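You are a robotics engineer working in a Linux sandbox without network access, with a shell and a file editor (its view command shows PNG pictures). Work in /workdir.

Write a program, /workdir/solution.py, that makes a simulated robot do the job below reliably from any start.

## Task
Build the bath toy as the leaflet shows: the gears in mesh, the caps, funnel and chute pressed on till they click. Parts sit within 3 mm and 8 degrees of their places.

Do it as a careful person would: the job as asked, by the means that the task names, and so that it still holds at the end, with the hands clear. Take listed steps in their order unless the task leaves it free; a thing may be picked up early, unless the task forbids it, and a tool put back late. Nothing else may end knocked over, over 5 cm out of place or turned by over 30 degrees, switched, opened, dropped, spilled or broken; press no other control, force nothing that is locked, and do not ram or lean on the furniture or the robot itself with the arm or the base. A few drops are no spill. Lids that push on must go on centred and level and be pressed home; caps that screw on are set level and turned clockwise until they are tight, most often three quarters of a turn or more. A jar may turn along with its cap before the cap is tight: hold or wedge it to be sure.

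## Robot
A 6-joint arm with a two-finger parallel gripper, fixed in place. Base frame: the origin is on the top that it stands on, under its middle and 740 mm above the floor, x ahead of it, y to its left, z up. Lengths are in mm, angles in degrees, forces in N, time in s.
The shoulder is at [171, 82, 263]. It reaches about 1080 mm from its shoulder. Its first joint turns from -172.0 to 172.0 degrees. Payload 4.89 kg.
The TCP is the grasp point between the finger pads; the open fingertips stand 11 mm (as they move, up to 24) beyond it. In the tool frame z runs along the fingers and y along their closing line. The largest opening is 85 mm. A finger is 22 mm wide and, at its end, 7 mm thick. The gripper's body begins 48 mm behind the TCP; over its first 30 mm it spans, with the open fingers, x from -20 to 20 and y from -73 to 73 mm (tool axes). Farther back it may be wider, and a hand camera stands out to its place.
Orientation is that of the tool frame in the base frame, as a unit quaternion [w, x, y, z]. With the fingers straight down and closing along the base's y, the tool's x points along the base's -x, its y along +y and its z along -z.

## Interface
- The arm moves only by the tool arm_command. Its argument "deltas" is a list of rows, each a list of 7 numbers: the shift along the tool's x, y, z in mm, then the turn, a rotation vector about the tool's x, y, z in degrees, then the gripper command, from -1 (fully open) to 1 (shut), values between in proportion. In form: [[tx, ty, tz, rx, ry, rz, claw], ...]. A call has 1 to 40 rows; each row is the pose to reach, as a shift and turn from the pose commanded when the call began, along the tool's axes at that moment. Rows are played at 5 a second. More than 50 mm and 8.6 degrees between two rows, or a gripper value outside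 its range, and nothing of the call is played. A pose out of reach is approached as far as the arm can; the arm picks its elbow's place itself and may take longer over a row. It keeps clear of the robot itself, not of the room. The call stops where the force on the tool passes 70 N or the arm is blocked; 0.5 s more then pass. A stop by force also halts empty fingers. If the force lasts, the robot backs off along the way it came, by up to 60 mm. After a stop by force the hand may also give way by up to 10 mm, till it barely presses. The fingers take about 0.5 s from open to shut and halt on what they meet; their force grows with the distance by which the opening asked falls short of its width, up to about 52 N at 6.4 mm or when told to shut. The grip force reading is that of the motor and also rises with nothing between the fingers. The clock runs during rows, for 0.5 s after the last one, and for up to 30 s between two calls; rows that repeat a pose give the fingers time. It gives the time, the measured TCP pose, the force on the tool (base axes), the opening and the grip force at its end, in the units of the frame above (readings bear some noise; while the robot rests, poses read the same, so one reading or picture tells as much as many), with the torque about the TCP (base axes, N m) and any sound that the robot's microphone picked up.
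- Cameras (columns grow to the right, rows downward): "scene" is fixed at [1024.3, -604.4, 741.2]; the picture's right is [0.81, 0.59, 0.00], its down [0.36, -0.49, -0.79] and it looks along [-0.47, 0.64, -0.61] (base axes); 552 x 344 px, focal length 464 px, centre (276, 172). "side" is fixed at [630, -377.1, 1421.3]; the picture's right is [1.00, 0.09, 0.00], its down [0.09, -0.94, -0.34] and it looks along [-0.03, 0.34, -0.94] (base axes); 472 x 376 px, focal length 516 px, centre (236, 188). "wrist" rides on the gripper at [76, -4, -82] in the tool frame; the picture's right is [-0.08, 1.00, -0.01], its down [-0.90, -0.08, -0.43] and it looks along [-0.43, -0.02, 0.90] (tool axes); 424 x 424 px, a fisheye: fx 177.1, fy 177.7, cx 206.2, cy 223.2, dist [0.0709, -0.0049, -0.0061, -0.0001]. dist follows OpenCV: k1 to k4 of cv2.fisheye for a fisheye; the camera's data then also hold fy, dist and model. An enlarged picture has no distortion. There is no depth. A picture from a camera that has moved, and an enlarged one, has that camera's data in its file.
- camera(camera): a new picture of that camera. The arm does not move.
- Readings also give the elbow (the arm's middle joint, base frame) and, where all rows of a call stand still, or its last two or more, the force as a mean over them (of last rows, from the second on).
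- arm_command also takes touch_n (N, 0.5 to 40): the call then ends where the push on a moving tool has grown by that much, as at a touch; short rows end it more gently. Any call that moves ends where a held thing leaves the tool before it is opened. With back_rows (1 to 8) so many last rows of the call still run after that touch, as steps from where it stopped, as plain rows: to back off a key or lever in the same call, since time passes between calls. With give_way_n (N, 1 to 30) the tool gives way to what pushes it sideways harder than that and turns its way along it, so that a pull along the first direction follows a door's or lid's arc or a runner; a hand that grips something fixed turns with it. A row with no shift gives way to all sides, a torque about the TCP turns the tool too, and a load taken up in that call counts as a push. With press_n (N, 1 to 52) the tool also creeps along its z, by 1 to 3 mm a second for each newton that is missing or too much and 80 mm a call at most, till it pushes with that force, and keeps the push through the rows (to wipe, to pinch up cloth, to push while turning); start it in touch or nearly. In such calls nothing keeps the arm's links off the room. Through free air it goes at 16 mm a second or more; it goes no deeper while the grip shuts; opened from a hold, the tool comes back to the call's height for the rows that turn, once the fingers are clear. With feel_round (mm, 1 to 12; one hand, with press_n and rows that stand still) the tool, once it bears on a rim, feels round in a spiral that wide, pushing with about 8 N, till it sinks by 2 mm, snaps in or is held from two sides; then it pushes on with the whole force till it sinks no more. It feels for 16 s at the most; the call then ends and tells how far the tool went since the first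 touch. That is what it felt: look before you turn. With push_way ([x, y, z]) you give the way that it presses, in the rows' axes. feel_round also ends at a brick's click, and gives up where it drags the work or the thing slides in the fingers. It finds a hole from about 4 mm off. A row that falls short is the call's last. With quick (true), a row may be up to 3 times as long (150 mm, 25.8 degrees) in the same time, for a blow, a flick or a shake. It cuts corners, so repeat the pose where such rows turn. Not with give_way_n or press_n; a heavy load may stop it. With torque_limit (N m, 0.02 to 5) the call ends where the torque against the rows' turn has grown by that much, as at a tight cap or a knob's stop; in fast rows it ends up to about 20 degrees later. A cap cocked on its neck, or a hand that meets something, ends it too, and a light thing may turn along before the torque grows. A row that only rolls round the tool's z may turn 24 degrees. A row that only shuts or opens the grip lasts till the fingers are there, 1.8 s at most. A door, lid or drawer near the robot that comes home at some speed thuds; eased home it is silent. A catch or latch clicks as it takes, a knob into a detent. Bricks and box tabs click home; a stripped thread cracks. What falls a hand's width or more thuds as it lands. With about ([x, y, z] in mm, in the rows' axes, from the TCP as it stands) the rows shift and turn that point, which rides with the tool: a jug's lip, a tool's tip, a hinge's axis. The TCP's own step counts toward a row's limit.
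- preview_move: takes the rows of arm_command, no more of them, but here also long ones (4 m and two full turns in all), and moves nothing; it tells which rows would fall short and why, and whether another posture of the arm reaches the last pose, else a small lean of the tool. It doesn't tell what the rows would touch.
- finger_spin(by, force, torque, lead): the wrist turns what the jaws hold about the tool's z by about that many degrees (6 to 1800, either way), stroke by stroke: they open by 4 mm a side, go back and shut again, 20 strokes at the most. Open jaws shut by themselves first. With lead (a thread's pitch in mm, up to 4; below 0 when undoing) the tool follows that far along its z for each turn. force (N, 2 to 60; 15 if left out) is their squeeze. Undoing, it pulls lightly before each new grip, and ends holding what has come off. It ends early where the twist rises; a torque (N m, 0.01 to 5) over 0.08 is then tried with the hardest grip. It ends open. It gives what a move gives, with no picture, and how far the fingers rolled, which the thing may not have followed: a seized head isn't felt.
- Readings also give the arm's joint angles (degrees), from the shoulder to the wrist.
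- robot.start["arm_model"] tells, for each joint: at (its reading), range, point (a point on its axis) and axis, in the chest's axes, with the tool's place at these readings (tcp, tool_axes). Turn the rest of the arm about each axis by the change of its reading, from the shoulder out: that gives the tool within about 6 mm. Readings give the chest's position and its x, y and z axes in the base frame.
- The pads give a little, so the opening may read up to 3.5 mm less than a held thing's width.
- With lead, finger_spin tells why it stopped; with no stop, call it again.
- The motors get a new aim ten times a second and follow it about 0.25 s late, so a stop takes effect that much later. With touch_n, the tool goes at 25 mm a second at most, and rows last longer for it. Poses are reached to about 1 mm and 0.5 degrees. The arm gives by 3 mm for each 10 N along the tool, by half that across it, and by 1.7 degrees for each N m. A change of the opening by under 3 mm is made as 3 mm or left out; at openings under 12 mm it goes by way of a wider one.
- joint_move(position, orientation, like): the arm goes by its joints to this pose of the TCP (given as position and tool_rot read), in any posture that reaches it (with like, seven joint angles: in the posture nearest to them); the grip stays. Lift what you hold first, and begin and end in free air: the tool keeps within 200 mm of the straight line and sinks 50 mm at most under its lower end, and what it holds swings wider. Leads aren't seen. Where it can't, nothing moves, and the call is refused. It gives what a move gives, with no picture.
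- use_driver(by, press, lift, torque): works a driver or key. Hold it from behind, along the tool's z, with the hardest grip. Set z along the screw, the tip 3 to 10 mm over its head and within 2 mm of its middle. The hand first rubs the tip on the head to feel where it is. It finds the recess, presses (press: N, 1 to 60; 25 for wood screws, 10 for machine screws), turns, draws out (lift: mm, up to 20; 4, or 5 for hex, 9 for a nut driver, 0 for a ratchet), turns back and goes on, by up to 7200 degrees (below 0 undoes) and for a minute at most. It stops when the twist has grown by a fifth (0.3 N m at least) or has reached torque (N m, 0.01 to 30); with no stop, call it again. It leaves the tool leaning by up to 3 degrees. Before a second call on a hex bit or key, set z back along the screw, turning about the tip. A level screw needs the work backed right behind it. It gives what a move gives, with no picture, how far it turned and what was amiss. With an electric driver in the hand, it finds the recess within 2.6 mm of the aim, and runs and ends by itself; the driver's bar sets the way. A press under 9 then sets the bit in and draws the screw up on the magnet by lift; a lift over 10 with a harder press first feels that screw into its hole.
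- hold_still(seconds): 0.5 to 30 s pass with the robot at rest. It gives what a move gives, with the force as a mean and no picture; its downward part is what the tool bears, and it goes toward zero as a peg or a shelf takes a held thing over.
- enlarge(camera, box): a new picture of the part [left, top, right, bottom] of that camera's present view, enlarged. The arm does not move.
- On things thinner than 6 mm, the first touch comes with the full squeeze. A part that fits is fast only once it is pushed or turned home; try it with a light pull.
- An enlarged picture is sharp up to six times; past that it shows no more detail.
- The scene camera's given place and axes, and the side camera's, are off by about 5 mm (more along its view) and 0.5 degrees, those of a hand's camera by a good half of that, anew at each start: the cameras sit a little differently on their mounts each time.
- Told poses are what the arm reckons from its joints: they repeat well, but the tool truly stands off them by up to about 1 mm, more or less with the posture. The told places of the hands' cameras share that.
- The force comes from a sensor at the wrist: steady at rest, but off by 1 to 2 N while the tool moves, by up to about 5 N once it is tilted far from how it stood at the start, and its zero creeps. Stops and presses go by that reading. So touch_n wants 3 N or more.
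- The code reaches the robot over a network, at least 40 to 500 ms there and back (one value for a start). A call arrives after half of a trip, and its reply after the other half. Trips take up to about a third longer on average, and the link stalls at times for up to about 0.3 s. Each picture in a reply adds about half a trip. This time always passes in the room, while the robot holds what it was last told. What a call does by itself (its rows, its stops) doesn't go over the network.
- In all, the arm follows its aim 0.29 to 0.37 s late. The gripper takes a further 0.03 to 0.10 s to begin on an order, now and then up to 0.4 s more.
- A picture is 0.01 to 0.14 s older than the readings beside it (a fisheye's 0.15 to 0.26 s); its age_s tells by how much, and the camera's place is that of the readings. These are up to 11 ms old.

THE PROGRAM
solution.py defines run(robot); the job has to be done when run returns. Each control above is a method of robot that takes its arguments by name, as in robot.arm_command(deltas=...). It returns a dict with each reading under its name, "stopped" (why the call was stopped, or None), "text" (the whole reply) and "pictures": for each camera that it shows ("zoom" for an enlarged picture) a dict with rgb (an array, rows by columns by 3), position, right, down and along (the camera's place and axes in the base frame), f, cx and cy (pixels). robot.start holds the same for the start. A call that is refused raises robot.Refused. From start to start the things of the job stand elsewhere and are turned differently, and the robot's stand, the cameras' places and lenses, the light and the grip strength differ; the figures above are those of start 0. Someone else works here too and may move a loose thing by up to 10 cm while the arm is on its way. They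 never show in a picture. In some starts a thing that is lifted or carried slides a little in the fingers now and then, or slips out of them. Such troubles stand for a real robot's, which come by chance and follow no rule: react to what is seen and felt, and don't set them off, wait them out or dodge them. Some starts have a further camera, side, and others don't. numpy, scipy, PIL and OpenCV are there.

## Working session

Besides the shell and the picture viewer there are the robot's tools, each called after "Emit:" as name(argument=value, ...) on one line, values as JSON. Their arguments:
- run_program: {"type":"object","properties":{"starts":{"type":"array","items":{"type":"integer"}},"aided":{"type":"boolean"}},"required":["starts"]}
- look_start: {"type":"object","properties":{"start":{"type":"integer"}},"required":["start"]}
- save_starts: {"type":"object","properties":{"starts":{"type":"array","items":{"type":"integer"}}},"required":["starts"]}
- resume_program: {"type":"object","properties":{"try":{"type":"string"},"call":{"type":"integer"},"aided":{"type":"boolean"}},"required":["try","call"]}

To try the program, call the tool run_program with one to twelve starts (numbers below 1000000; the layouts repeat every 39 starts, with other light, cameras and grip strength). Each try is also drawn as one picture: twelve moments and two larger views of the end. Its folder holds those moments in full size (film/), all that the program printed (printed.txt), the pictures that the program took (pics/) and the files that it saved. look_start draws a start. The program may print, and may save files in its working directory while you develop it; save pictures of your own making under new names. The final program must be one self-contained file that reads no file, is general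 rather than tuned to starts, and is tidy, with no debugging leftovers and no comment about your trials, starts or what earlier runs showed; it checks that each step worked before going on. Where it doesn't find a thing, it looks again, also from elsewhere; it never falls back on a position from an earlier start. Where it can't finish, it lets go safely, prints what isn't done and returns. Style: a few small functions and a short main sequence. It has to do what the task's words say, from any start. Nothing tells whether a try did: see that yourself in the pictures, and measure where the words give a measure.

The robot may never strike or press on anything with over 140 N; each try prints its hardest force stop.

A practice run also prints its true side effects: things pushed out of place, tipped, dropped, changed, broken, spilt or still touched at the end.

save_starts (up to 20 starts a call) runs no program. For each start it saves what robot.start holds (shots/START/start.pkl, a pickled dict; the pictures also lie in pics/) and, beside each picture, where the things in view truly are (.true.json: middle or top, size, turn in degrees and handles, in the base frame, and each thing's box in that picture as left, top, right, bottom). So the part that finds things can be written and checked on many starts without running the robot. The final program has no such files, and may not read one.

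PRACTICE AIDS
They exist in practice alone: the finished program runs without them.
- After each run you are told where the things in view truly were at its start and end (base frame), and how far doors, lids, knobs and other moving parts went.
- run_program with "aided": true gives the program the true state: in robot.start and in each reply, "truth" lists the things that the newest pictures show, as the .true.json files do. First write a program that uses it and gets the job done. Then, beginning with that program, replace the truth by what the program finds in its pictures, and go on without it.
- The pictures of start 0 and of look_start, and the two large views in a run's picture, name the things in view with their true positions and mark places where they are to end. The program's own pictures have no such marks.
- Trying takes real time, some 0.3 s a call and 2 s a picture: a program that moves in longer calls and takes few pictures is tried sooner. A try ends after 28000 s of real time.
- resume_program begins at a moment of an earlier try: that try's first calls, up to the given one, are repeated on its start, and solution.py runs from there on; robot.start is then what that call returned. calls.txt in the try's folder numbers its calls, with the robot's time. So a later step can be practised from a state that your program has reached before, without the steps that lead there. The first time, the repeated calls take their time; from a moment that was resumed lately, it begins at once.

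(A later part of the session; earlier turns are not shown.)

View /tmp/m.png

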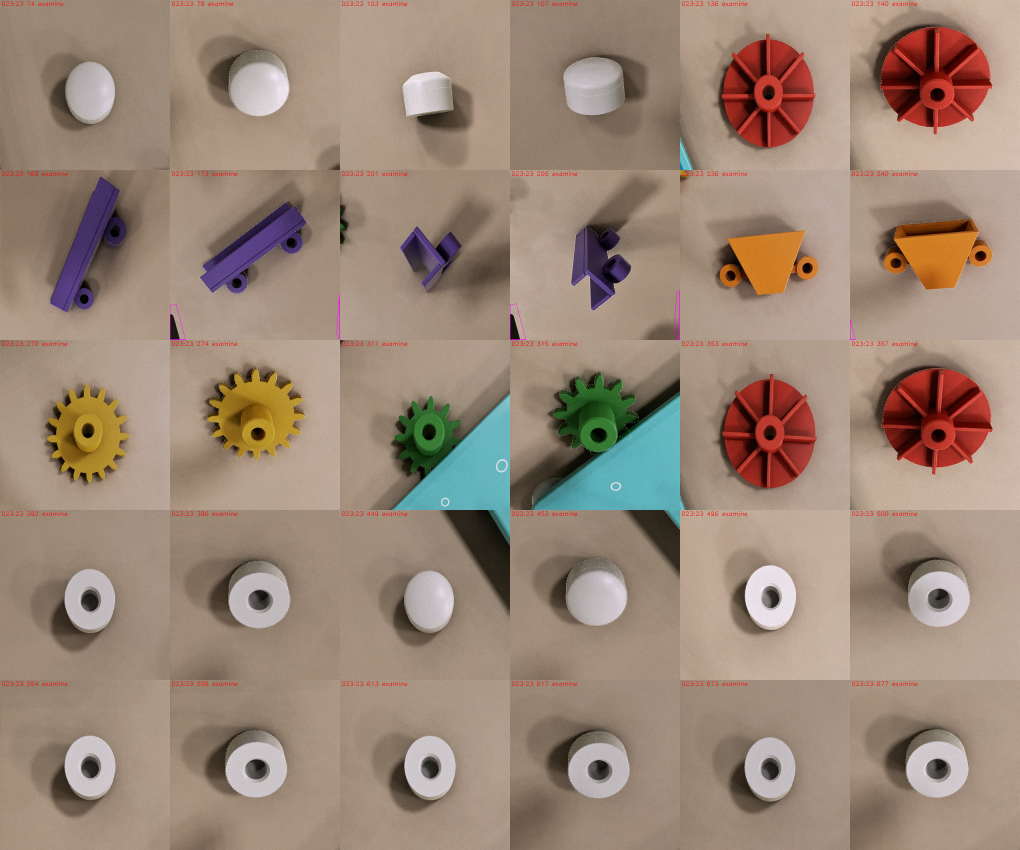

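```bash
cd /workdir && wc -l dev/[a-z]_*.py && cat dev/a_shapes.py dev/b_vision.py
```

```text
  226 dev/a_shapes.py
  314 dev/b_vision.py
  171 dev/c_arm.py
   70 dev/d_moves.py
  158 dev/e_bench.py
  166 dev/f_plan.py
  247 dev/g_job.py
   38 dev/z_wrap.py
 1390 total
"""Builds the bath toy: large gear, small gear, paddle wheel, three caps, chute, funnel.

Things are found by fitting the outlines of their shapes to pictures. A shape is a list of
convex solids, each given by its corners; a pose is a 4 x 4 matrix. Units: mm, degrees, N.
"""
from contextlib import suppress
from dataclasses import dataclass, replace
from itertools import islice, product

import cv2
import numpy as np
from scipy.ndimage import gaussian_filter1d
from scipy.optimize import least_squares, minimize
from scipy.spatial import ConvexHull
from scipy.spatial.transform import Rotation


class Trouble(Exception):
    """A step did not work."""


# ---------------------------------------------------------------- geometry

inv, norm = np.linalg.inv, np.linalg.norm
DOWN = np.diag([-1.0, 1, -1, 1])  # the tool with its fingers straight down


def frame(x=0, y=0, z=0, yaw=0, pitch=0, roll=0):
    pose = np.eye(4)
    pose[:3, :3] = Rotation.from_euler("ZYX", [yaw, pitch, roll], degrees=True).as_matrix()
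    pose[:3, 3] = x, y, z
    return pose


def put(pose, points):
    return np.asarray(points, float) @ pose[:3, :3].T + pose[:3, 3]


def placed(pose, shape):
    return [put(pose, solid) for solid in shape]


def scaled(shape, scale):
    return [solid * scale for solid in shape]


def wrap(angle, period=360):
    return (angle + period / 2) % period - period / 2


def bearing(vector):
    return np.degrees(np.arctan2(vector[1], vector[0]))


def turn_of(pose):
    return Rotation.from_matrix(pose[:3, :3]).as_rotvec(degrees=True)


def tilt_of(pose):
    return np.degrees(np.arccos(np.clip(pose[2, 2], -1, 1)))


def share(pose, part):
    """That part of the pose's shift and turn."""
    result = frame(*pose[:3, 3] * part)
    result[:3, :3] = Rotation.from_rotvec(turn_of(pose) * part, degrees=True).as_matrix()
    return result


def prism(corners, low, high):
    return np.array([[x, y, z] for z in (low, high) for x, y in corners], float)


def box(xs, ys, zs):
    return np.array(list(product(xs, ys, zs)), float)


def lathe(profile, x=0, y=0, sides=32):
    """A round solid from (radius, height) pairs."""
    angles = np.arange(sides) * 2 * np.pi / sides
    return np.array([[x + r * np.cos(a), y + r * np.sin(a), z] for r, z in profile for a in angles])


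def as_balls(points, radius=0):
    return np.c_[points, np.full(len(points), radius)]


class Obstacles:
    """Convex solids, for asking how far balls (x, y, z, radius) stay from them."""

    def __init__(self, solids):
        faces = [np.unique(ConvexHull(s).equations.round(4), axis=0) for s in solids]
        self.firsts = np.cumsum([0] + [len(f) for f in faces[:-1]])
        self.faces = np.concatenate(faces).astype(np.float32)

    def gaps(self, balls):
        """How far each ball stays from each solid."""
        beyond = np.c_[balls[:, :3], np.ones(len(balls))].astype(np.float32) @ self.faces.T
        return np.maximum.reduceat(beyond, self.firsts, axis=1) - balls[:, 3:]

    def clearance(self, balls):
        return self.gaps(balls).min()


# ---------------------------------------------------------------- the toy at its nominal size

DECK, AXLE, PEG = 18, 44.5, 11.7  # heights: the board's top; axles and pegs above it
WHEEL_AXLE, MIDDLE_AXLE, SMALL_AXLE = (-47.1, 5.1), (3.2, -11.3), (41.2, 31.0)
AXLES = [MIDDLE_AXLE, SMALL_AXLE, WHEEL_AXLE]
PEGS = [(-103.2, 67.15), (-35.2, 67.15), (-83.3, -68.0), (-25.0, -82.5)]
SLAB = [np.concatenate([lathe([(18, 12.5), (18, DECK)], x, y)
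                        for x, y in product((-101.75, 101.75), (-85.7, 85.7))])]
POSTS = [lathe([(4, DECK), (4, DECK + height - 1.2), (2.8, DECK + height)], *place)
         for places, height in ((AXLES, AXLE), (PEGS, PEG)) for place in places]
FEET = [lathe([(24, 0), (18, 8)], x, y, sides=12) for x, y in product((-100, 100), (-84, 84))]

LEAFLET_FACE = frame(roll=62)  # from the middle of its foot
LEAFLET = [np.r_[put(LEAFLET_FACE, box((-212, 212), (0, 300), (0,))), box((-212, 212), (195,), (0,))]]
LEAFLET_DRAWINGS = [(-190, -108, 192, 245), (-98, 92, 175, 230), (118, 205, 175, 228),
                    (-186, -116, 102, 148), (-85, -15, 102, 148), (22, 98, 88, 118),
                    (-142, -58, 20, 75), (57, 138, 14, 77)]  # left, right, bottom, top

HUB = lathe([(10.9, 0), (10.9, 33), (9.9, 34)])


def gear(teeth):
    r = 2 * teeth
    flank = [(r - 5.5, 2.8), (r, 2.35), (r + 3.2, 0.8)]
    tooth = prism([(x, side * y) for x, y in flank for side in (-1, 1)], 0, 7.7)
    return [HUB, lathe([(r - 4.5, 0), (r - 4.5, 7.7)])] + [
        put(frame(yaw=360 * k / teeth), tooth) for k in range(teeth)]


def paddle_wheel():
    paddle = box((0, 37.3), (-1.1, 1.1), (12.5, 22.2))
    return [HUB, lathe([(20, 0), (20, 9)]), lathe([(37.8, 9.3), (37.8, 12.5)], sides=48)] + [
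        put(frame(yaw=45 * k), paddle) for k in range(8)]


def eyes(apart):
    return [lathe([(9.5, 0), (9.5, 12)], x) for x in (-apart / 2, apart / 2)]


def chute():
    plates = (11, (0, 28)), (30, (0, 3)), (25.1, (26, 28))
    return eyes(60) + [box((-47.8, 47.8), (8.1, y), heights) for y, heights in plates]


def funnel():
    return eyes(68) + [prism([(-29.7, 27.8), (29.7, 27.8), (10.9, -16.2), (-10.9, -16.2)], 0, 30),
                       box((-30, 30), (-2.5, 2.5), (0, 11.5))]


@dataclass(eq=False)
class Part:
    name: str
    shape: list
    symmetry: float  # the turn after which it looks the same
    bore: float  # how far its post goes into it
    colours: list  # lowest and highest hue and least saturation, for several lights; the usual first
    grips: list  # from above: y of the grip's middle, height of the fingertips, width; the best first
    holds: list  # from any side: y and z of two opposite points
    fallen: tuple = ()  # its pitch and roll when it lies on its side, then when it stands on either end
    teeth: bool = False
    push: tuple = ()  # where fingertips press it home: y, height, their opening
    pose: np.ndarray = None
    score: float = 0  # how well it matched the picture

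    def sized(self, scale):
        lengths = {name: np.multiply(getattr(self, name), scale) for name in ("bore", "grips", "holds", "push")}
        return replace(self, shape=scaled(self.shape, scale), **lengths)

    def at(self, pose):
        return replace(self, pose=pose)

    def moved(self, motion):
        return self.at(motion @ self.pose)

    @property
    def solids(self):
        return placed(self.pose, self.shape)

    @property
    def corners(self):
        return put(self.pose, np.concatenate(self.shape))

    @property
    def middle(self):
        corners = np.concatenate(self.shape)
        return put(self.pose, (corners.min(0) + corners.max(0)) / 2)

    @property
    def radius(self):
        return norm(self.corners - self.middle, axis=1).max()


def stood(part, point):
    """The part, shifted so that it rests on that point with its middle above it."""
    return part.moved(frame(*np.subtract(point, [*part.middle[:2], part.corners[:, 2].min()])))


WHITE = None
HUB_GRIPS, HUB_HOLD = [(0, 13, 21.8), (0, 21, 21.8)], (-10.9, 26, 10.9, 26)
LARGE_GEAR = Part("large gear", gear(16), 22.5, AXLE, teeth=True,
                  colours=[(30, 68, 0.5), (39, 68, 0.5), (30, 68, 0.38)],
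                  grips=HUB_GRIPS, holds=[HUB_HOLD, (-34.8, 4, 34.8, 4)], fallen=[(133, 0)])
SMALL_GEAR = Part("small gear", gear(12), 30, AXLE, teeth=True,
                  colours=[(95, 153, 0.42), (95, 150, 0.22)],
                  grips=HUB_GRIPS, holds=[HUB_HOLD, (-26.8, 4, 26.8, 4)], fallen=[(123, 0)])
WHEEL = Part("paddle wheel", paddle_wheel(), 45, AXLE, teeth=True,
             colours=[(-17, 19, 0.5), (-25, 9, 0.5), (-25, 16, 0.25)],
             grips=[(0, 24.5, 21.8)], holds=[(-22.8, 4, 22.8, 4), (-37.8, 11, 37.8, 11)])
CAP = Part("cap", [lathe([(12.1, 0), (12.1, 12.4), (10.7, 13.9), (7, 15.3), (1, 16)])], 7.5, 9.5,
           colours=[WHITE], grips=[(0, 3.5, 24)], holds=[(-12, 7.5, 12, 7.5)], push=(0, 16, 0))
CHUTE = Part("chute", chute(), 360, PEG, colours=[(240, 288, 0.25), (240, 300, 0.12)],
             grips=[(16.6, 7, 17), (16.6, 21, 17)], holds=[(8.1, 6, 30, 6), (17, 0, 17, 28)],
             fallen=[(0, -101), (87, -90), (-87, -90)], push=(-6, 12, 53))
FUNNEL = Part("funnel", funnel(), 360, PEG,
              colours=[(6, 50, 0.5), (10, 40, 0.5), (10, 31, 0.5), (10, 40, 0.32), (10, 31, 0.18)],
              grips=[(5.8, 9, 44), (5.8, 18, 44), (5.8, 21, 44)], holds=[(-16.2, 8, 27.8, 8), (8, 0, 8, 30)],
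              fallen=[(0, -90), (62, -90), (-62, -90)], push=(0, 30, 0))

# The parts in the leaflet's order, each with its seat on the board: x, y, z and turn.
STEPS = [(LARGE_GEAR, *MIDDLE_AXLE, DECK, 0), (SMALL_GEAR, *SMALL_AXLE, DECK, 0), (WHEEL, *WHEEL_AXLE, DECK, 0),
         *[(CAP, *axle, DECK + 35, 0) for axle in AXLES],
         (CHUTE, -54.15, -75.25, DECK, -14), (FUNNEL, -69.2, 67.15, DECK, 0)]

# ---------------------------------------------------------------- pictures

def camera_pose(picture):
    pose = np.eye(4)
    pose[:3] = np.c_[picture["right"], picture["down"], picture["along"], picture["position"]]
    return pose


def balanced(rgb, white):
    """The picture without its colour cast. An overexposed channel counts as the pixel's brightest."""
    even, overexposed = rgb / white, np.clip((rgb - 246) / 6, 0, 1)
    return even + overexposed * (even.max(2, keepdims=True) - even)


class View:
    """A picture without distortion. The solids in `hiding` stand before what is sought in it."""

    def __init__(self, picture, mount=np.eye(4), white=(1, 1, 1), hiding=()):
        self.pose = camera_pose(picture) @ mount
        self.f, self.centre = picture["f"], np.array([picture["cx"], picture["cy"]]) - 0.5
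        rgb = cv2.GaussianBlur(balanced(np.float32(picture["rgb"]), np.float32(white)), (0, 0), 0.8)
        self.hue, self.saturation, self.value = cv2.split(cv2.cvtColor(rgb / 255, cv2.COLOR_RGB2HSV))
        light = (rgb + 8).sum(2, keepdims=True)
        self.colour = np.dstack([(rgb + 8) / light, np.log(light)])  # red, green, blue shares; light
        self.free = ~self.cover(hiding)
        self.unknown = self.free.copy()  # the pixels that no known part accounts for

    def project(self, points, mount=np.eye(4)):
        local = put(inv(self.pose @ mount), points)
        return local[..., :2] / np.maximum(local[..., 2:], 5) * self.f + self.centre

    def rays(self, pixels):
        return np.c_[(np.asarray(pixels) - self.centre) / self.f, np.ones(len(pixels))] @ self.pose[:3, :3].T

    def onto(self, pixels, height):
        """Where the pixels' rays meet the level plane at that height."""
        rays = self.rays(pixels)
        return self.pose[:3, 3] + rays * (height - self.pose[2, 3]) / np.minimum(rays[:, 2:], -1e-3)

    def slide(self, part, pixel):
        """The part, slid on its level till its middle shows at the pixel."""
        return part.moved(frame(*self.onto([pixel], part.middle[2])[0] - part.middle))

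    def size(self, part):
        return part.radius * self.f / max(put(inv(self.pose), part.middle)[2], 5)

    def before_lens(self, solid):
        """The solid without what lies behind the lens."""
        depth = put(inv(self.pose), solid)[:, 2] - 5
        cuts = [solid[i] + (solid[k] - solid[i]) * depth[i] / (depth[i] - depth[k])
                for i, k in product(np.flatnonzero(depth > 0), np.flatnonzero(depth <= 0))]
        return np.r_[solid[depth > 0], np.reshape(cuts, (-1, 3))]

    def cover(self, shape):
        mask = np.zeros(self.hue.shape, np.uint8)
        for solid in filter(len, map(self.before_lens, shape)):
            cv2.fillConvexPoly(mask, cv2.convexHull(self.project(solid).round().astype(np.int32)), 1)
        return mask > 0


def sample(image, pixels):
    """The image's values at rows of pixels; zero outside it."""
    return cv2.remap(np.asarray(image, np.float32), pixels.astype(np.float32), None, cv2.INTER_LINEAR)


def contours(mask):
    mask = cv2.morphologyEx(mask.astype(np.uint8), cv2.MORPH_OPEN, np.ones((3, 3)))
    return [c[:, 0] for c in cv2.findContours(mask, cv2.RETR_EXTERNAL, cv2.CHAIN_APPROX_NONE)[0] if len(c) > 20]


def outline(view, shape):
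    """Points on the shape's silhouette, and its outward normals in the picture."""
    points, normals, hulls = [], [], []
    for solid in shape:
        pixels = view.project(solid)
        ring = cv2.convexHull(pixels.astype(np.float32), returnPoints=False)[:, 0]
        ring = np.r_[ring, ring[0]]
        sides = np.diff(pixels[ring], axis=0)
        lengths = norm(sides, axis=1) + 1e-9
        outward = np.c_[sides[:, 1], -sides[:, 0]] / lengths[:, None]
        hulls.append((outward, (outward * pixels[ring[:-1]]).sum(1)))
        run = np.r_[0, np.cumsum(lengths)]
        stops = np.arange(2, run[-1], max(4, run[-1] / 400))
        points.append(np.stack([np.interp(stops, run, c) for c in solid[ring].T], 1))
        normals.append(outward[np.searchsorted(run, stops) - 1])
    points, normals = np.concatenate(points), np.concatenate(normals)
    outside = view.project(points) + 2 * normals
    bare = np.all([(outside @ n.T - offsets).max(1) > 0 for n, offsets in hulls], axis=0)
    return points[bare], normals[bare]


def edges(view, shape, reach):
    """Seeks the edge of the shape's colour within `reach` pixels of its outline.

    Gives the outline's visible points, their normals, the edge's pixels and its strengths.
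    """
    points, normals = outline(view, shape)
    steps = np.arange(-reach - 2, reach + 2.1, 0.5)
    lines = view.project(points)[:, None] + steps[:, None] * normals[:, None]
    seen = sample(view.free, lines).min(1) > 0.99 if len(lines) else np.zeros(0, bool)
    if not seen.any():
        return points[:0], normals[:0], normals[:0], np.zeros(0)
    points, normals, lines = points[seen], normals[seen], lines[seen]
    colours = sample(view.colour, lines)
    unlike = norm(colours[..., :3] - np.median(colours[:, :len(steps) // 2 - 3, :3], axis=(0, 1)), axis=2)
    rise = gaussian_filter1d(unlike, 1.5, order=1) + 0.03 * abs(gaussian_filter1d(colours[..., 3], 1.5, order=1))
    rows, peak = np.arange(len(rise)), rise[:, 3:-3].argmax(1) + 3
    before, top, after = (rise[rows, peak + k] for k in (-1, 0, 1))
    fine = np.clip((before - after) / (before - 2 * top + after - 1e-9), -2, 2) / 4
    return points, normals, lines[rows, peak] + fine[:, None] * normals, top


def refine(shapes, pose, views, slack, reaches):
    """Fits the shapes' outlines to the views. Gives their pose, their scale and the camera's shift.

    `slack` tells how far each may be off: the pose (as for frame), the scale, the camera's pose.
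    """
    slack = np.r_[slack, np.zeros(13 - len(slack))]

    def unpack(x):
        x = x * slack
        return pose @ frame(*x[:6]), 1 + x[6], frame(*x[7:])

    def as_seen(x, view):
        at, scale, mount = x
        return view.pose @ inv(view.pose @ mount) @ at @ np.diag([scale, scale, scale, 1])

    def misses(x):
        state = unpack(x)
        return np.concatenate([x] + [((view.project(put(as_seen(state, view), points)) - pixels) * normals).sum(1)
                                     for view, points, normals, pixels in found])

    x = np.zeros(13)
    for reach in reaches:
        found = []
        for view, shape in product(views, shapes):
            at = as_seen(unpack(x), view)
            points, normals, pixels, strength = edges(view, placed(at, shape), reach)
            if len(points):
                clear = strength > 0.3 * np.percentile(strength, 70)
                found.append((view, put(inv(at), points[clear]), normals[clear], pixels[clear]))
        x = least_squares(misses, x, loss="cauchy", f_scale=reach / 4, max_nfev=12).x
    return unpack(x)


def agreement(view, shape):
    """The share of the shape's visible outline that has an edge on it."""
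    points, _, pixels, strength = edges(view, shape, 8)
    return np.sum((norm(view.project(points) - pixels, axis=1) < 2) & (strength > 0.001)) / max(len(points), 25)


def spot_board(view):
    """The rough pose and scale of the board, from its blue patch; None if the view has none."""
    blue = (abs(view.hue - 188) < 50) & (view.saturation > 0.2) & (view.value > 0.2)
    for contour in sorted(contours(blue & view.free), key=len, reverse=True):
        rim = view.onto(contour, DECK - 5)[:, :2].astype(np.float32)
        middle, sides, yaw = cv2.minAreaRect(rim)
        if abs(max(sides) - 245) < 45 and abs(min(sides) - 212) < 40 and cv2.contourArea(rim) > 0.75 * np.prod(sides):
            poses = [frame(*middle, -5, yaw + turn) for turn in (0, 90, 180, 270)]
            size = sum(sides) / 455
            waves = box(range(-80, 81, 10), (-85,), (DECK,)) * size
            pose = min(poses, key=lambda p: sample(view.colour, view.project(put(p, waves))[None])[0, :, 0].mean())
            pose, scale, _ = refine([scaled(SLAB, size)], pose, [view], [20, 20, 0, 10, 0, 0, 0.1], (10, 7, 5, 3))
            return pose, size * scale
    return None


def spot_leaflet(views, board):
    """The leaflet's solid behind the board, from the pattern of its blue drawings, and how well it fits."""
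    grid = box(range(-200, 201, 12), range(6, 290, 12), (0,))
    drawn = np.any([(grid[:, 0] > left) & (grid[:, 0] < right) & (grid[:, 1] > bottom) & (grid[:, 1] < top)
                    for left, right, bottom, top in LEAFLET_DRAWINGS], axis=0)
    blues = [cv2.GaussianBlur(-view.colour[..., 0], (0, 0), 1.5) for view in views]

    def stand(x):
        return board @ frame(100 * x[0], 100 * x[1], 0, 20 * x[2]) @ np.diag([1 + 0.1 * np.tanh(x[3])] * 3 + [1])

    def misfit(x):
        total = 0
        for view, blue in zip(views, blues):
            pixels = view.project(put(stand(x) @ LEAFLET_FACE, grid))[None]
            values = sample(blue, pixels)[0]
            seen = values < -0.05
            if drawn[seen].sum() > 40 and not drawn[seen].all():
                values = np.clip(values[seen] - np.median(values[seen]), -0.01, 0.05)
                total -= seen.mean() * np.nan_to_num(np.corrcoef(values, drawn[seen])[0, 1])
        return total

    guess = min(product(np.arange(-2.5, 2.6, 0.25), np.arange(0.6, 3.7, 0.25), np.arange(-1.2, 1.3, 0.4), [0]), key=misfit)
    best = minimize(misfit, guess, method="Nelder-Mead",
                    options={"initial_simplex": guess + 0.25 * np.eye(5, 4), "xatol": 0.01})
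    return placed(stand(best.x), LEAFLET), -best.fun



def colour_cast(views, whites):
    """The camera's gains for red, green and blue, from points that are white."""
    samples = []
    for view in views:
        pixels = view.project(whites)[None]
        samples += list(sample(view.colour, pixels)[sample(view.free & (view.value < 0.96), pixels) > 0.99])
    return 3 * np.median(samples or [[1 / 3] * 3], axis=0)[:3]


def coloured(view, colour):
    """The pixels of that colour."""
    if colour is WHITE:
        table = np.median(np.append(view.saturation[view.free & (abs(view.saturation - 0.21) < 0.15)], 0.2))
        mask = (view.saturation < 0.58 * table) & (view.value > 0.22)
    else:
        low, high, saturation = colour
        mask = ((view.hue - low) % 360 < high - low) & (view.saturation > saturation) & (view.value > 0.07)
    return cv2.morphologyEx(np.uint8(mask & view.unknown), cv2.MORPH_CLOSE, np.ones((3, 3)))


def off_colour(view, rim, colour):
    """A penalty that grows as the hue within the rim departs from the middle of that colour."""
    if colour is WHITE:
        return 0
    hues = view.hue[cv2.fillPoly(np.zeros_like(view.hue), [rim], 1) > 0]
    return np.clip(0.03 * (abs(np.median(wrap(hues - np.mean(colour[:2])))) - 11), 0, 0.25)


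class Patch:
    """A part's pixels in a view, for trying silhouettes on. The part may go on where `veiled` is set."""

    def __init__(self, view, rims, radius, veiled):
        self.view, self.shrink = view, min(1, 40 / radius)
        votes = cv2.fillPoly(np.where(veiled, np.float32(-0.1), np.float32(-1)), rims, 1)
        votes = cv2.resize(votes, None, fx=self.shrink, fy=self.shrink, interpolation=cv2.INTER_AREA)
        self.votes, self.area = np.pad(votes, 80, constant_values=-0.3), max(votes[votes > 0].sum(), 1)

    def match(self, part):
        """How well the part's silhouette fits (1 at best) if shifted a little, and its middle's pixel then."""
        middle, stencil = self.view.project(part.middle), np.zeros((97, 97), np.float32)
        for solid in part.solids:
            corners = (self.view.project(solid) - middle) * self.shrink + 48
            cv2.fillConvexPoly(stencil, cv2.convexHull(np.int32(16 * corners)), 1, shift=4)
        x, y = np.clip(np.int32(middle * self.shrink), 0, np.array(self.votes.shape[::-1]) - 161)
        _, best, _, place = cv2.minMaxLoc(cv2.matchTemplate(self.votes[y:y + 161, x:x + 161], stencil, cv2.TM_CCORR))
        return best / self.area, (np.add(place, (x, y)) - 31.5) / self.shrink - 0.5


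def patch_of(view, part, veil):
    """The patch that best covers the part's rough place, in any of its colours."""
    def touching(colour):
        return [rim for rim in contours(coloured(view, colour)) if (cv2.fillPoly(0 * near, [rim], 1) & near).any()]

    rough = np.uint8(view.cover(part.solids))
    near = cv2.dilate(rough, np.ones((15, 15)))
    rims = min(map(touching, part.colours), key=lambda rims: np.sum(cv2.fillPoly(0 * rough, rims, 1) != rough))
    return Patch(view, rims, view.size(part), ~view.unknown | view.cover(veil))


def spot_parts(view, kind, level, veil):
    """Such parts in a wide view, each taken to rest on the height that `level` gives for its place."""
    veiled = ~view.unknown | view.cover(veil)
    for rim in [rim for colour in kind.colours for rim in contours(coloured(view, colour))]:
        centre, radius = cv2.minEnclosingCircle(rim)
        floor, penalty = level(view.onto([centre], DECK)[0]), off_colour(view, rim, kind.colours[0])
        for lie in [(0, 0), *kind.fallen]:
            part = view.slide(stood(kind.at(frame(0, 0, 0, 0, *lie)), (0, 0, floor)), centre)
            if (0.35 if any(lie) else 0.55) < radius / view.size(part) < 1.5:
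                patch = Patch(view, [rim], view.size(part), veiled)
                yaws = np.arange(0, 360 if any(lie) else kind.symmetry, 7.5)
                trials = [view.slide(part.moved(frame(yaw=yaw)), centre) for yaw in yaws]
                score, pixel, part = max([(*patch.match(trial), trial) for trial in trials], key=lambda fit: fit[0])
                yield replace(view.slide(part, pixel), score=score - penalty - 0.25 * any(lie))
                if score > 0.8:
                    break


def best_turns(patches, part, turns):
    """The part, turned about its middle in each of these ways and shifted onto the patches; the best first."""
    middle, fits = part.middle, []
    for turn in turns:
        trial = part.moved(frame(*middle) @ turn @ frame(*-middle))
        scores, pixels = zip(*[patch.match(trial) for patch in patches])
        weight, pull = 0.003 * np.eye(3), 0
        for patch, pixel in zip(patches, pixels):
            ray = patch.view.rays([pixel])[0]
            across = np.eye(3) - np.outer(ray, ray) / (ray @ ray)
            weight, pull = weight + across, pull + across @ (patch.view.pose[:3, 3] - middle)
        fits.append(replace(trial.moved(frame(*np.linalg.solve(weight, pull))), score=np.mean(scores)))
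    return sorted(fits, key=lambda fit: -fit.score)


def fitted(part, views, slack, anchor=None):
    """The part, fitted to far or to near edges in the views, with `slack` along and about the anchor's axes."""
    anchor, fits = frame(*part.middle) if anchor is None else anchor, []
    for reaches in ((16, 10, 6, 4, 3), (5, 4, 3)):
        fit = part.moved(refine([placed(inv(anchor), part.solids)], anchor, views, slack, reaches)[0] @ inv(anchor))
        fits.append(replace(fit, score=np.mean([agreement(view, fit.solids) for view in views])))
    return max(fits, key=lambda fit: fit.score)


def measure_part(views, part, floor, veil):
    """The part's exact pose in near views: upright on the floor if that fits, else any way up."""
    patches = [patch_of(view, part, veil) for view in views]
    part = part.at(frame(*part.middle - part.at(frame()).middle))
    upright = best_turns(patches, part, [frame(yaw=yaw) for yaw in np.arange(0, part.symmetry, 3.75)])[0]
    fits = [fitted(stood(upright, (*upright.middle[:2], floor)), views, [5, 5, 0.5, 5])]
    print("    upright", round(upright.score, 2), upright.pose[:3, 3].round(1), round(fits[0].score, 2), fits[0].pose[:3, 3].round(1))  #D
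    if fits[0].score < 0.7:
        turns = [frame(yaw=yaw, pitch=tilt) @ frame(yaw=spin - yaw) for tilt in range(0, 181, 20)
                 for yaw in np.linspace(0, 360, int(17 * np.sin(np.radians(tilt))) + 1, endpoint=False)
                 for spin in np.arange(0, part.symmetry, 15)]
        trials = best_turns(patches, upright, turns)
        for _ in range(8):
            fits.append(fitted(trials[0], views, [5, 5, 5, 10, 10, 10]))
            trials = [trial for trial in trials if tilt_of(inv(trials[0].pose) @ trial.pose) > 25]
        print("    any", [(round(float(f.score), 2), round(tilt_of(f.pose))) for f in fits])  #D
    return max(fits, key=lambda fit: fit.score + 0.1 * (fit is fits[0]))
```

```bash
cd /workdir && cat dev/c_arm.py dev/d_moves.py dev/e_bench.py
```

```text
# ---------------------------------------------------------------- the robot

ROBOT_STAND = [box((-124, 154), (-219, 134), (68, 104)), lathe([(112, -15), (112, 72)], sides=16),
               lathe([(86, 100), (72, 330)], 60, 0, sides=16), lathe([(42, 100), (42, 900)], -90, -165, sides=8)]
WRIST = (0, 0, -242)  # in the tool frame


def fingertip(gap):
    """How far the fingertips stand beyond the TCP at that opening."""
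    return np.sqrt(57 ** 2 - (gap / 2 - 5) ** 2) - 32.5


def hand_shape(gap):
    """Pads, fingers, knuckles and links of both sides, and the palm, in the tool frame."""
    y, z = gap / 2, fingertip(gap)
    side = [box((-11, 11), (y, y + 7), (z - 38, z)), box((-11, 11), (y + 7, y + 14), (z - 42, z - 6)),
            np.r_[box((-19, 19), (y, y + 12), (z - 42,)), box((-14, 14), (y + 33,), (z - 50,)),
                  box((-20, 20), (5, 62 + y / 4), (-80,))]]
    return side + [s * [1, -1, 1] for s in side] + [box((-38, 38), (-40, 40), (-80, -63))]


def hand_balls(gap, lens):
    """Balls that fill the hand and its camera, in the tool frame."""
    y, z = gap / 2, fingertip(gap)
    side = [(x, y + 3.5, z - 3.5 - up, 3.5) for x in (-7.5, -2.5, 2.5, 7.5) for up in range(0, 36, 5)]
    side += [(x, y + 10.5, z - 10 - up, 3.5) for x in (-7.5, -2.5, 2.5, 7.5) for up in range(0, 31, 5)]
    side += [(x, *place, 10) for x in (-10, 0, 10) for place in
             ((y + 9, z - 47), (y + 22, z - 52), (35 + 0.6 * y, -50), (52 + y / 4, -70), (50 + y / 4, -90))]
    body = [(0, 0, -up, 40) for up in range(85, 210, 20)] + [(-40, 0, -75, 26), (-40, 0, -105, 26)]
    return np.r_[side, np.array(side) * [1, -1, 1, 1], body, [(*(lens + [5, 0, -11]), 25)]]


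class Arm:
    """Kinematics, plain moves, the grip and the hand camera."""

    def __init__(self, robot):
        self.robot, self.reading, self.claw = robot, robot.start, -1.0
        self.heard = ""  # the sounds of the present step
        self.model = {key: np.array(value, float) for key, value in robot.start["arm_model"].items()}
        self.lens = robot.start["pictures"]["wrist"]
        self.camera = inv(self.pose) @ camera_pose(self.lens)
        self.mount = np.eye(4)  # from the camera's told pose to its true one
        self.white = np.ones(3)
        self.held = None  # the part in the fingers, posed in the tool frame
        self.barred = []  # places of the wrist for which the arm has found no posture

    @property
    def pose(self):
        pose = frame(*self.reading["position"])
        pose[:3, :3] = Rotation.from_quat(np.roll(self.reading["tool_rot"], -1)).as_matrix()
        return pose

    @property
    def gap(self):
        return self.reading["finger_gap"]

    @property
    def clicked(self):
        return any(sound in self.heard.split("pop")[-1] for sound in ("snap", "click"))

    def chain(self, angles):
        """The joints' places and axes, and the tool's pose."""
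        model, moved, places, axes = self.model, frame(*self.reading["chest position"]), [], []
        for point, axis, angle in zip(model["point"], model["axis"], np.radians(angles - model["at"])):
            places.append(put(moved, point))
            axes.append(moved[:3, :3] @ axis)
            turn = moved[:3, :3] @ cv2.Rodrigues(axis * angle)[0]
            moved[:3] = np.c_[turn, places[-1] - turn @ point]
        moved[:3] = np.c_[moved[:3, :3] @ model["tool_axes"].T, put(moved, model["tcp"])]
        return np.array(places), np.array(axes), moved

    def solve(self, pose):
        """The joint angles, elbow up, for a pose; None if it is out of easy reach."""
        wrist = put(pose, WRIST)
        if sum(norm(place - wrist) < 15 for place in self.barred) >= 3:
            return None
        outward = bearing(wrist - self.model["point"][0]) - 20
        angles = np.array([outward, 30, 0, 105, 135, 90, wrap(outward - bearing(pose[:, 1]) + 90)])
        for _ in range(16):
            places, axes, tool = self.chain(angles)
            miss = np.r_[pose[:3, 3] - tool[:3, 3], 300 * cv2.Rodrigues(pose[:3, :3] @ tool[:3, :3].T)[0][:, 0]]
            if norm(miss) < 0.3:
                angles[6] = wrap(angles[6])
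                low, high = self.model["range"].T + [[4, 4, 0, 12, 4, 195, 6], [-4, -4, 0, -6, -4, -15, -6]]
                return angles if np.all((low <= angles) & (angles <= high)) else None
            slopes = np.c_[np.cross(axes, tool[:3, 3] - places), 300 * axes]
            step = np.degrees(slopes @ np.linalg.solve(slopes.T @ slopes + np.eye(6), miss))
            angles = angles + step / max(1, abs(step).max() / 25)
        return None

    def hand(self, tool, gap):
        """Balls that fill the hand at that pose."""
        balls = hand_balls(gap, self.camera[:3, 3])
        return np.c_[put(tool, balls[:, :3]), balls[:, 3]]

    def balls(self, angles, gap, load=None):
        """Balls that fill the elbow, the forearm, the wrist and the hand, and the corners of its load."""
        places, axes, tool = self.chain(angles)
        bends = [places[3] + 165 * axes[3], *places[3:6], put(tool, WRIST)]
        links = np.concatenate([np.linspace(a, b, int(norm(b - a) / 30) + 2) for a, b in zip(bends, bends[1:])])
        corners = load.moved(tool).corners if load else np.zeros((0, 3))
        return np.r_[as_balls(bends, 58), as_balls(links, 46), self.hand(tool, gap), as_balls(corners)]

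    def rows(self, poses):
        rows, last = [], np.zeros(3)
        for step in inv(self.pose) @ poses:
            turn = turn_of(step)
            last = min(turn, turn * (1 - 360 / (norm(turn) + 1e-9)), key=lambda way: norm(way - last))
            rows.append(np.r_[step[:3, 3], last, self.claw].tolist())
        return rows

    def shortfall(self, poses):
        """Why the arm would fall short on its way through the poses; empty if it would not."""
        reply = self.robot.preview_move(deltas=self.rows(poses[::-(len(poses) // 40 + 1)][::-1]))
        if "would fall short" in reply: print("    PREVIEW", reply["text"][:200])  #D
        why = reply.get("would fall short", "")
        if "no clear posture" in why:
            self.barred.append(put(poses[-1], WRIST))
        return why

    def play(self, poses, **options):
        """Goes through the poses; tells whether it got to the end."""
        for first in range(0, len(poses), 20):
            self.reading = self.robot.arm_command(deltas=self.rows(poses[first:first + 20]), **options)
            self.heard += str(self.reading.get("heard", ""))
            if "out of reach" in self.reading["text"]:
                self.barred += 2 * [put(poses[-1], WRIST)]
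                return False
            if self.reading["stopped"]:
                return False
        return True

    def line(self, goal, step=25, **options):
        """Goes straight to the goal, `step` mm a row."""
        here = self.pose
        way = inv(here) @ goal
        count = int(max(norm(way[:3, 3]) / step, norm(turn_of(way)) / 6)) + 1
        return self.play([here @ share(way, (k + 1) / count) for k in range(count)], **options)

    def rise(self, height, step=15):
        return self.line(frame(z=height) @ self.pose, step)

    def settle(self, goal, point=(0, 0, 20), within=0.8):
        """Corrects the pose till that point of the tool is where the goal puts it."""
        for gain in (1, 0.7, 0.5, 0.5):
            miss = put(goal, point) - put(self.pose, point)
            askew = norm(turn_of(inv(self.pose) @ goal)) > 0.7
            if norm(miss * [1, 1, 0.5]) < within and not askew:
                return
            self.line(goal if askew else frame(*gain * miss) @ self.pose, 10)

    def jaws(self, gap):
        self.claw = float(np.clip(1 - gap / 42.5, -1, 1))
        if not self.play([self.pose] * 3):
            self.play([self.pose] * 3)

    def zoom(self, point, radius, hiding=()):
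        """A view from the hand camera of the ball round that point."""
        lens, local = self.lens, put(inv(self.pose @ self.camera), point)
        sides = np.arctan2(local[:2], local[2])[:, None] + np.arctan(radius / norm(local)) * np.linspace(-1, 1, 5)
        window = np.stack(np.meshgrid(*np.tan(np.clip(sides, -0.85, 0.85))), -1)
        slope = norm(window, axis=2, keepdims=True) + 1e-9
        bent = np.arctan(slope) * (1 + lens["dist"][0] * np.arctan(slope) ** 2)
        pixels = window / slope * bent * lens["f"] + [lens["cx"], lens["cy"]]
        part = [pixels[:, 0, 0].max(), pixels[0, :, 1].max(), pixels[:, -1, 0].min(), pixels[-1, :, 1].min()]
        self.robot.hold_still(seconds=0.5)
        reply = self.robot.enlarge(camera="wrist", box=[round(v) for v in part])
        hand = [solid + 2 * np.sign(solid - solid.mean(0)) for solid in hand_shape(self.gap)]
        return View(reply["pictures"]["zoom"], self.mount, self.white, placed(self.pose, hand) + list(hiding))



# ---------------------------------------------------------------- ways through the air

def raised(arm, angles, height):
    """A posture like this one with the TCP at least that high, drawn toward the middle of the reach."""
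    pose = arm.chain(angles)[2]
    if pose[2, 3] >= height:
        return angles
    outward = pose[:2, 3] - arm.model["point"][0, :2]
    for part in (0, 0.1, 0.2, 0.35, 0.5):
        result = arm.solve(frame(*outward * part * (550 / norm(outward) - 1), height - pose[2, 3]) @ pose)
        if result is not None and abs(result[6] - angles[6]) < 90:
            return result
    return angles


def route(arm, obstacles, goal, then=()):
    """The lowest clear way to the goal from which the arm can go on to the poses in `then`; else None."""
    def gaps(angles):  # to each solid: the elbow's, and that of all the rest
        return np.minimum.reduceat(obstacles.gaps(arm.balls(angles, arm.gap, arm.held)), [0, 1])

    start, end = np.array(arm.reading["joint angles"]), arm.solve(goal)
    if end is None:
        return None
    room = np.minimum(22, np.minimum(gaps(start), gaps(end)) - 3)
    for height in (0, 110, 150, 200, 260, 320, 390):
        corners, postures = [start, raised(arm, start, height), raised(arm, end, height), end], []
        for a, b in zip(corners, corners[1:]):
            probes = [arm.chain(angles)[2] for angles in np.linspace(a, b, 9)]
            steps = [inv(p) @ q for p, q in zip(probes, probes[1:])]
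            pace = max(max(norm(step[:3, 3]) / 40, norm(turn_of(step)) / 6.5) for step in steps)
            postures += list(np.linspace(a, b, int((16 if arm.held else 8) * pace) + 2)[1:])
        halfway = [(a + b) / 2 for a, b in zip([start] + postures, postures)]
        if all(np.all(gaps(angles) > room) for angles in postures + halfway):
            way = [arm.chain(angles)[2] for angles in postures]
            shortfall = arm.shortfall(way + list(then))
            if not shortfall:
                return way
            if "no clear posture" in shortfall:
                break
    return None


def follow(arm, way):
    if way is None:
        raise Trouble("there is no clear way")
    if not arm.play(way) or norm((arm.pose - way[-1])[:3, 3]) > 12:
        raise Trouble(arm.reading["stopped"] or "the arm fell short")


def lookouts(arm, obstacles, point, distance, slant, yaw, pitch):
    """Clear poses with the camera on the point, those nearest to the wished distance and direction first."""
    options = product((0, 25, -25, 50, -50, 80, -80, 115, -115, 150, -150, 180),
                      (0, 12, -12, 24, -24), (0, -15, 15, -30), (0, 70, 150))
    for turn, aside, lean, back in sorted(options, key=lambda option: np.abs(option) @ (0.25, 1, 1.5, 0.33)):
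        sight = put(frame(pitch=-slant - aside), [0, 0, distance + back])
        pose = frame(*point, yaw + turn, pitch + lean) @ DOWN @ frame(*(-sight - arm.camera[:3, 3]))
        if -16 < slant + aside < 36 and obstacles.clearance(arm.hand(pose, arm.gap)) > 22:
            angles = arm.solve(pose)
            if angles is not None and obstacles.clearance(arm.balls(angles, arm.gap)) > 22:
                yield pose


def go_look(arm, obstacles, point, distance, slant=10, yaw=None, pitch=0):
    yaw = bearing(arm.pose[:, 1]) - 90 if yaw is None else yaw
    for pose in islice(lookouts(arm, obstacles, point, distance, slant, yaw, pitch), 60):
        if way := route(arm, obstacles, pose):
            return follow(arm, way)
    raise Trouble("there is no clear way to a place to look from")


# ---------------------------------------------------------------- finding things

BOARD_VIEWS = [(-140, 70, 230, -5, 0), (-140, -60, 190, 25, 0), (-50, -70, 230, -5, -12), (-50, 60, 190, 25, 0),
               (40, 70, 230, -5, 0), (40, -60, 190, 25, 12), (130, -70, 230, -5, 0), (130, 60, 190, 25, 0)]
NEAR_PLACES = [(0, 130), (-320, 130), (-320, -170), (0, -170), (320, -170), (320, 130)]
ALL_PLACES = [(x * way, y) for y, way in ((-240, 1), (0, -1), (240, 1)) for x in range(-550, 551, 220)]


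class Bench:
    """What is known of the table: the board, the leaflet and the parts."""

    def __init__(self, board, scale):
        self.board, self.scale = board, scale
        self.leaflet, self.loose = [], []
        self.built = {}  # for each step that is done, its part

    def on_board(self, shape):
        return placed(self.board, scaled(shape, self.scale))

    def height(self, nominal):
        return self.board[2, 3] + nominal * self.scale

    def level(self, point):
        """The height of the board or the table under a point."""
        return self.height(DECK * np.all(abs(put(inv(self.board), point)[:2]) < self.scale * SLAB[0].max(0)[:2]))

    def obstacles(self, but=None, also=()):
        wide = (-2000, 2000)
        room = [box(wide, wide, (-100, 0)), box(wide, (485, 900), wide), box((770, 1200), wide, wide)]
        parts = [part.corners for part in [*self.built.values(), *self.loose, *also] if part is not but]
        return Obstacles(placed(self.board, room) + ROBOT_STAND + self.on_board(SLAB + POSTS) + self.leaflet + parts)

    def zoom(self, arm, point, radius):
        """A view without the fixed things that could be taken for parts."""
        view = arm.zoom(point, radius, self.leaflet + ROBOT_STAND[:2] + self.on_board(POSTS + FEET))
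        for part in self.built.values():
            colour = part.colours[0] and np.add(part.colours[0], (-25, 25, -0.2))
            view.unknown &= coloured(view, colour) & view.cover([part.corners]) == 0
        return view

    def notice(self, view):
        """Brings the list of loose parts up to date with a wide view."""
        def same(part, other):
            apart = view.project(part.middle) - view.project(other.middle)
            return min(norm(part.middle - other.middle) / other.radius, norm(apart) / view.size(other)) < 0.75

        kinds = [kind.sized(self.scale) for kind in {step[0] for step in STEPS if step not in self.built}]
        unseen = [part for part in self.loose if sample(view.free, view.project(part.corners)[None]).mean() < 0.9]
        seen = [part for kind in kinds for part in spot_parts(view, kind, self.level, self.on_board(SLAB))
                if np.all(abs(put(inv(self.board), part.middle)[:2] - [0, 40]) < [680, 410])]
        self.loose = []
        for part in sorted(unseen + seen, key=lambda part: -part.score):
            if part.score > 0.4 and not any(same(part, other) for other in self.loose):
                self.loose.append(part)
        print("    loose", [(p.name, round(float(p.score), 2), *p.middle[:2].round().tolist()) for p in self.loose])  #D

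    def guess(self, kind, misses=()):
        """The likeliest loose part of that kind, but none where near looks have missed it three times."""
        return next((part for part in self.loose if part.name == kind.name
                     and sum(norm(part.middle - miss) < 30 for miss in misses) < 3), None)


def overviews(arm):
    """Wide views of the table: those of the fixed cameras, then the hand's from high above."""
    yield from [View(picture) for name, picture in arm.robot.start["pictures"].items() if name != "wrist"]
    start = arm.pose
    for turn in (0, 25, -25, 50):
        arm.line(frame(yaw=turn) @ start, 40)
        yield arm.zoom(put(arm.pose, [0, 0, 400]), 480)


def find_board(arm):
    """The bench with the rough places of the board and the leaflet, checked from the hand camera."""
    views = []
    arm.rise(max(350 - arm.pose[2, 3], 0))
    for view in overviews(arm):
        views.append(view)
        if not (spotted := spot_board(view)):
            continue
        bench = Bench(*spotted)
        bench.leaflet = spot_leaflet(views, bench.board)[0]
        go_look(arm, bench.obstacles(), bench.board[:3, 3], 430, 15, bearing(bench.board[:, 3]))
        view = arm.zoom(bench.board[:3, 3], 200)
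        if spotted := spot_board(view):
            bench.board, bench.scale = spotted
            if agreement(view, bench.on_board(SLAB)) > 0.5:
                return bench
    raise Trouble("the board is nowhere to be seen")


def measure_board(arm, bench):
    """Measures the leaflet, then the board and the hand camera's mount and colours from all sides."""
    face = bench.leaflet[0][:4].mean(0)
    go_look(arm, bench.obstacles(), face, 370, 25, bearing(bench.board[:, 1]), -15)
    views = [arm.zoom(face, 290)]
    leaflet, likeness = spot_leaflet(views, bench.board)
    print("leaflet", likeness, abs(leaflet[0] - bench.leaflet[0]).max(0))  #D
    if likeness > 0.3:
        bench.leaflet = leaflet
    middle, outward = put(bench.board, [-25, 0, 30]), bearing(bench.board[:, 3])
    for turn, aside, distance, slant, pitch in BOARD_VIEWS:
        point = put(frame(*middle, outward + turn), [0, aside, 0])
        go_look(arm, bench.obstacles(), point, distance, slant, outward + turn, pitch)
        views.append(arm.zoom(middle, 105))
    slack = [10, 10, 10, 5, 0, 0, 0.05, 3, 3, 4, 0.4, 0.4, 0.4]
    shapes = [scaled(shape, bench.scale) for shape in (SLAB, POSTS)]
    board, scale, arm.mount = refine(shapes, bench.board, views[1:], slack, (26, 18, 12, 8, 5, 3, 3))
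    for view in views:
        view.pose = view.pose @ arm.mount
    posts = placed(board, scaled(shapes[1], scale))
    print("board", board[:3, 3].round(2), round(bench.scale * scale, 4), arm.mount[:3, 3].round(2), turn_of(arm.mount).round(2), np.round([agreement(view, posts) for view in views[1:]], 2))  #D
    if np.median([agreement(view, posts) for view in views[1:]]) < 0.5:
        raise Trouble("the board's axles and pegs could not be measured")
    bench.board, bench.scale = board, bench.scale * scale
    tips = [post[post[:, 2] > post[:, 2].max() - 0.1].mean(0) for post in posts]
    paper = np.linspace(*(0.97 * bench.leaflet[0][[0, 2]] + 0.03 * bench.leaflet[0][[3, 1]]), 8)
    arm.white = colour_cast(views, np.r_[tips, paper])
    print("white", arm.white)  #D
    arm.robot.extra.update(board=bench.board, scale=bench.scale, mount=arm.mount, leaflet=bench.leaflet, white=arm.white)  #D


def scan(arm, bench, point, distance=400, turn=0):
    """Notes the loose parts round a point, if it can be seen."""
    with suppress(Trouble):
        go_look(arm, bench.obstacles(), point, distance, yaw=bearing(point) + turn)
        bench.notice(bench.zoom(arm, point, 0.53 * distance))


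def examine(arm, bench, guess):
    """The exact pose of a part that was spotted, from two near views; None if it is not there."""
    views = []
    for slant in (-10, 25):
        go_look(arm, bench.obstacles(), guess.middle, 210, slant)
        views.append(bench.zoom(arm, guess.middle, guess.radius + 20))
    part = measure_part(views, guess, bench.level(guess.middle), bench.on_board(SLAB))
    print("  found", part.name, part.middle.round(1), "tilt", round(tilt_of(part.pose)), "score", round(part.score, 2))  #D
    arm.robot.extra.setdefault("drawn", []).append((len(arm.robot.log), part.solids))  #D
    return part if part.score > 0.45 and part.corners[:, 2].min() > bench.height(-5) else None


def find_part(arm, bench, kind):
    """A loose part of that kind with its exact pose: where it was last seen, else anywhere on the table."""
    places, misses = iter(NEAR_PLACES + ALL_PLACES), []
    while len(misses) < 20:
        if guess := bench.guess(kind, misses):
            scan(arm, bench, guess.middle, 270, (0, 70, -70)[len(misses) % 3])
            with suppress(Trouble):
                if (near := bench.guess(kind, misses)) and (part := examine(arm, bench, near)):
                    bench.loose[bench.loose.index(near)] = part
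                    return part
            misses.append((near or guess).middle)
        elif place := next(places, None):
            scan(arm, bench, put(bench.board, [*place, 0]))
        else:
            break
    raise Trouble(f"no {kind.name} is to be found")
```

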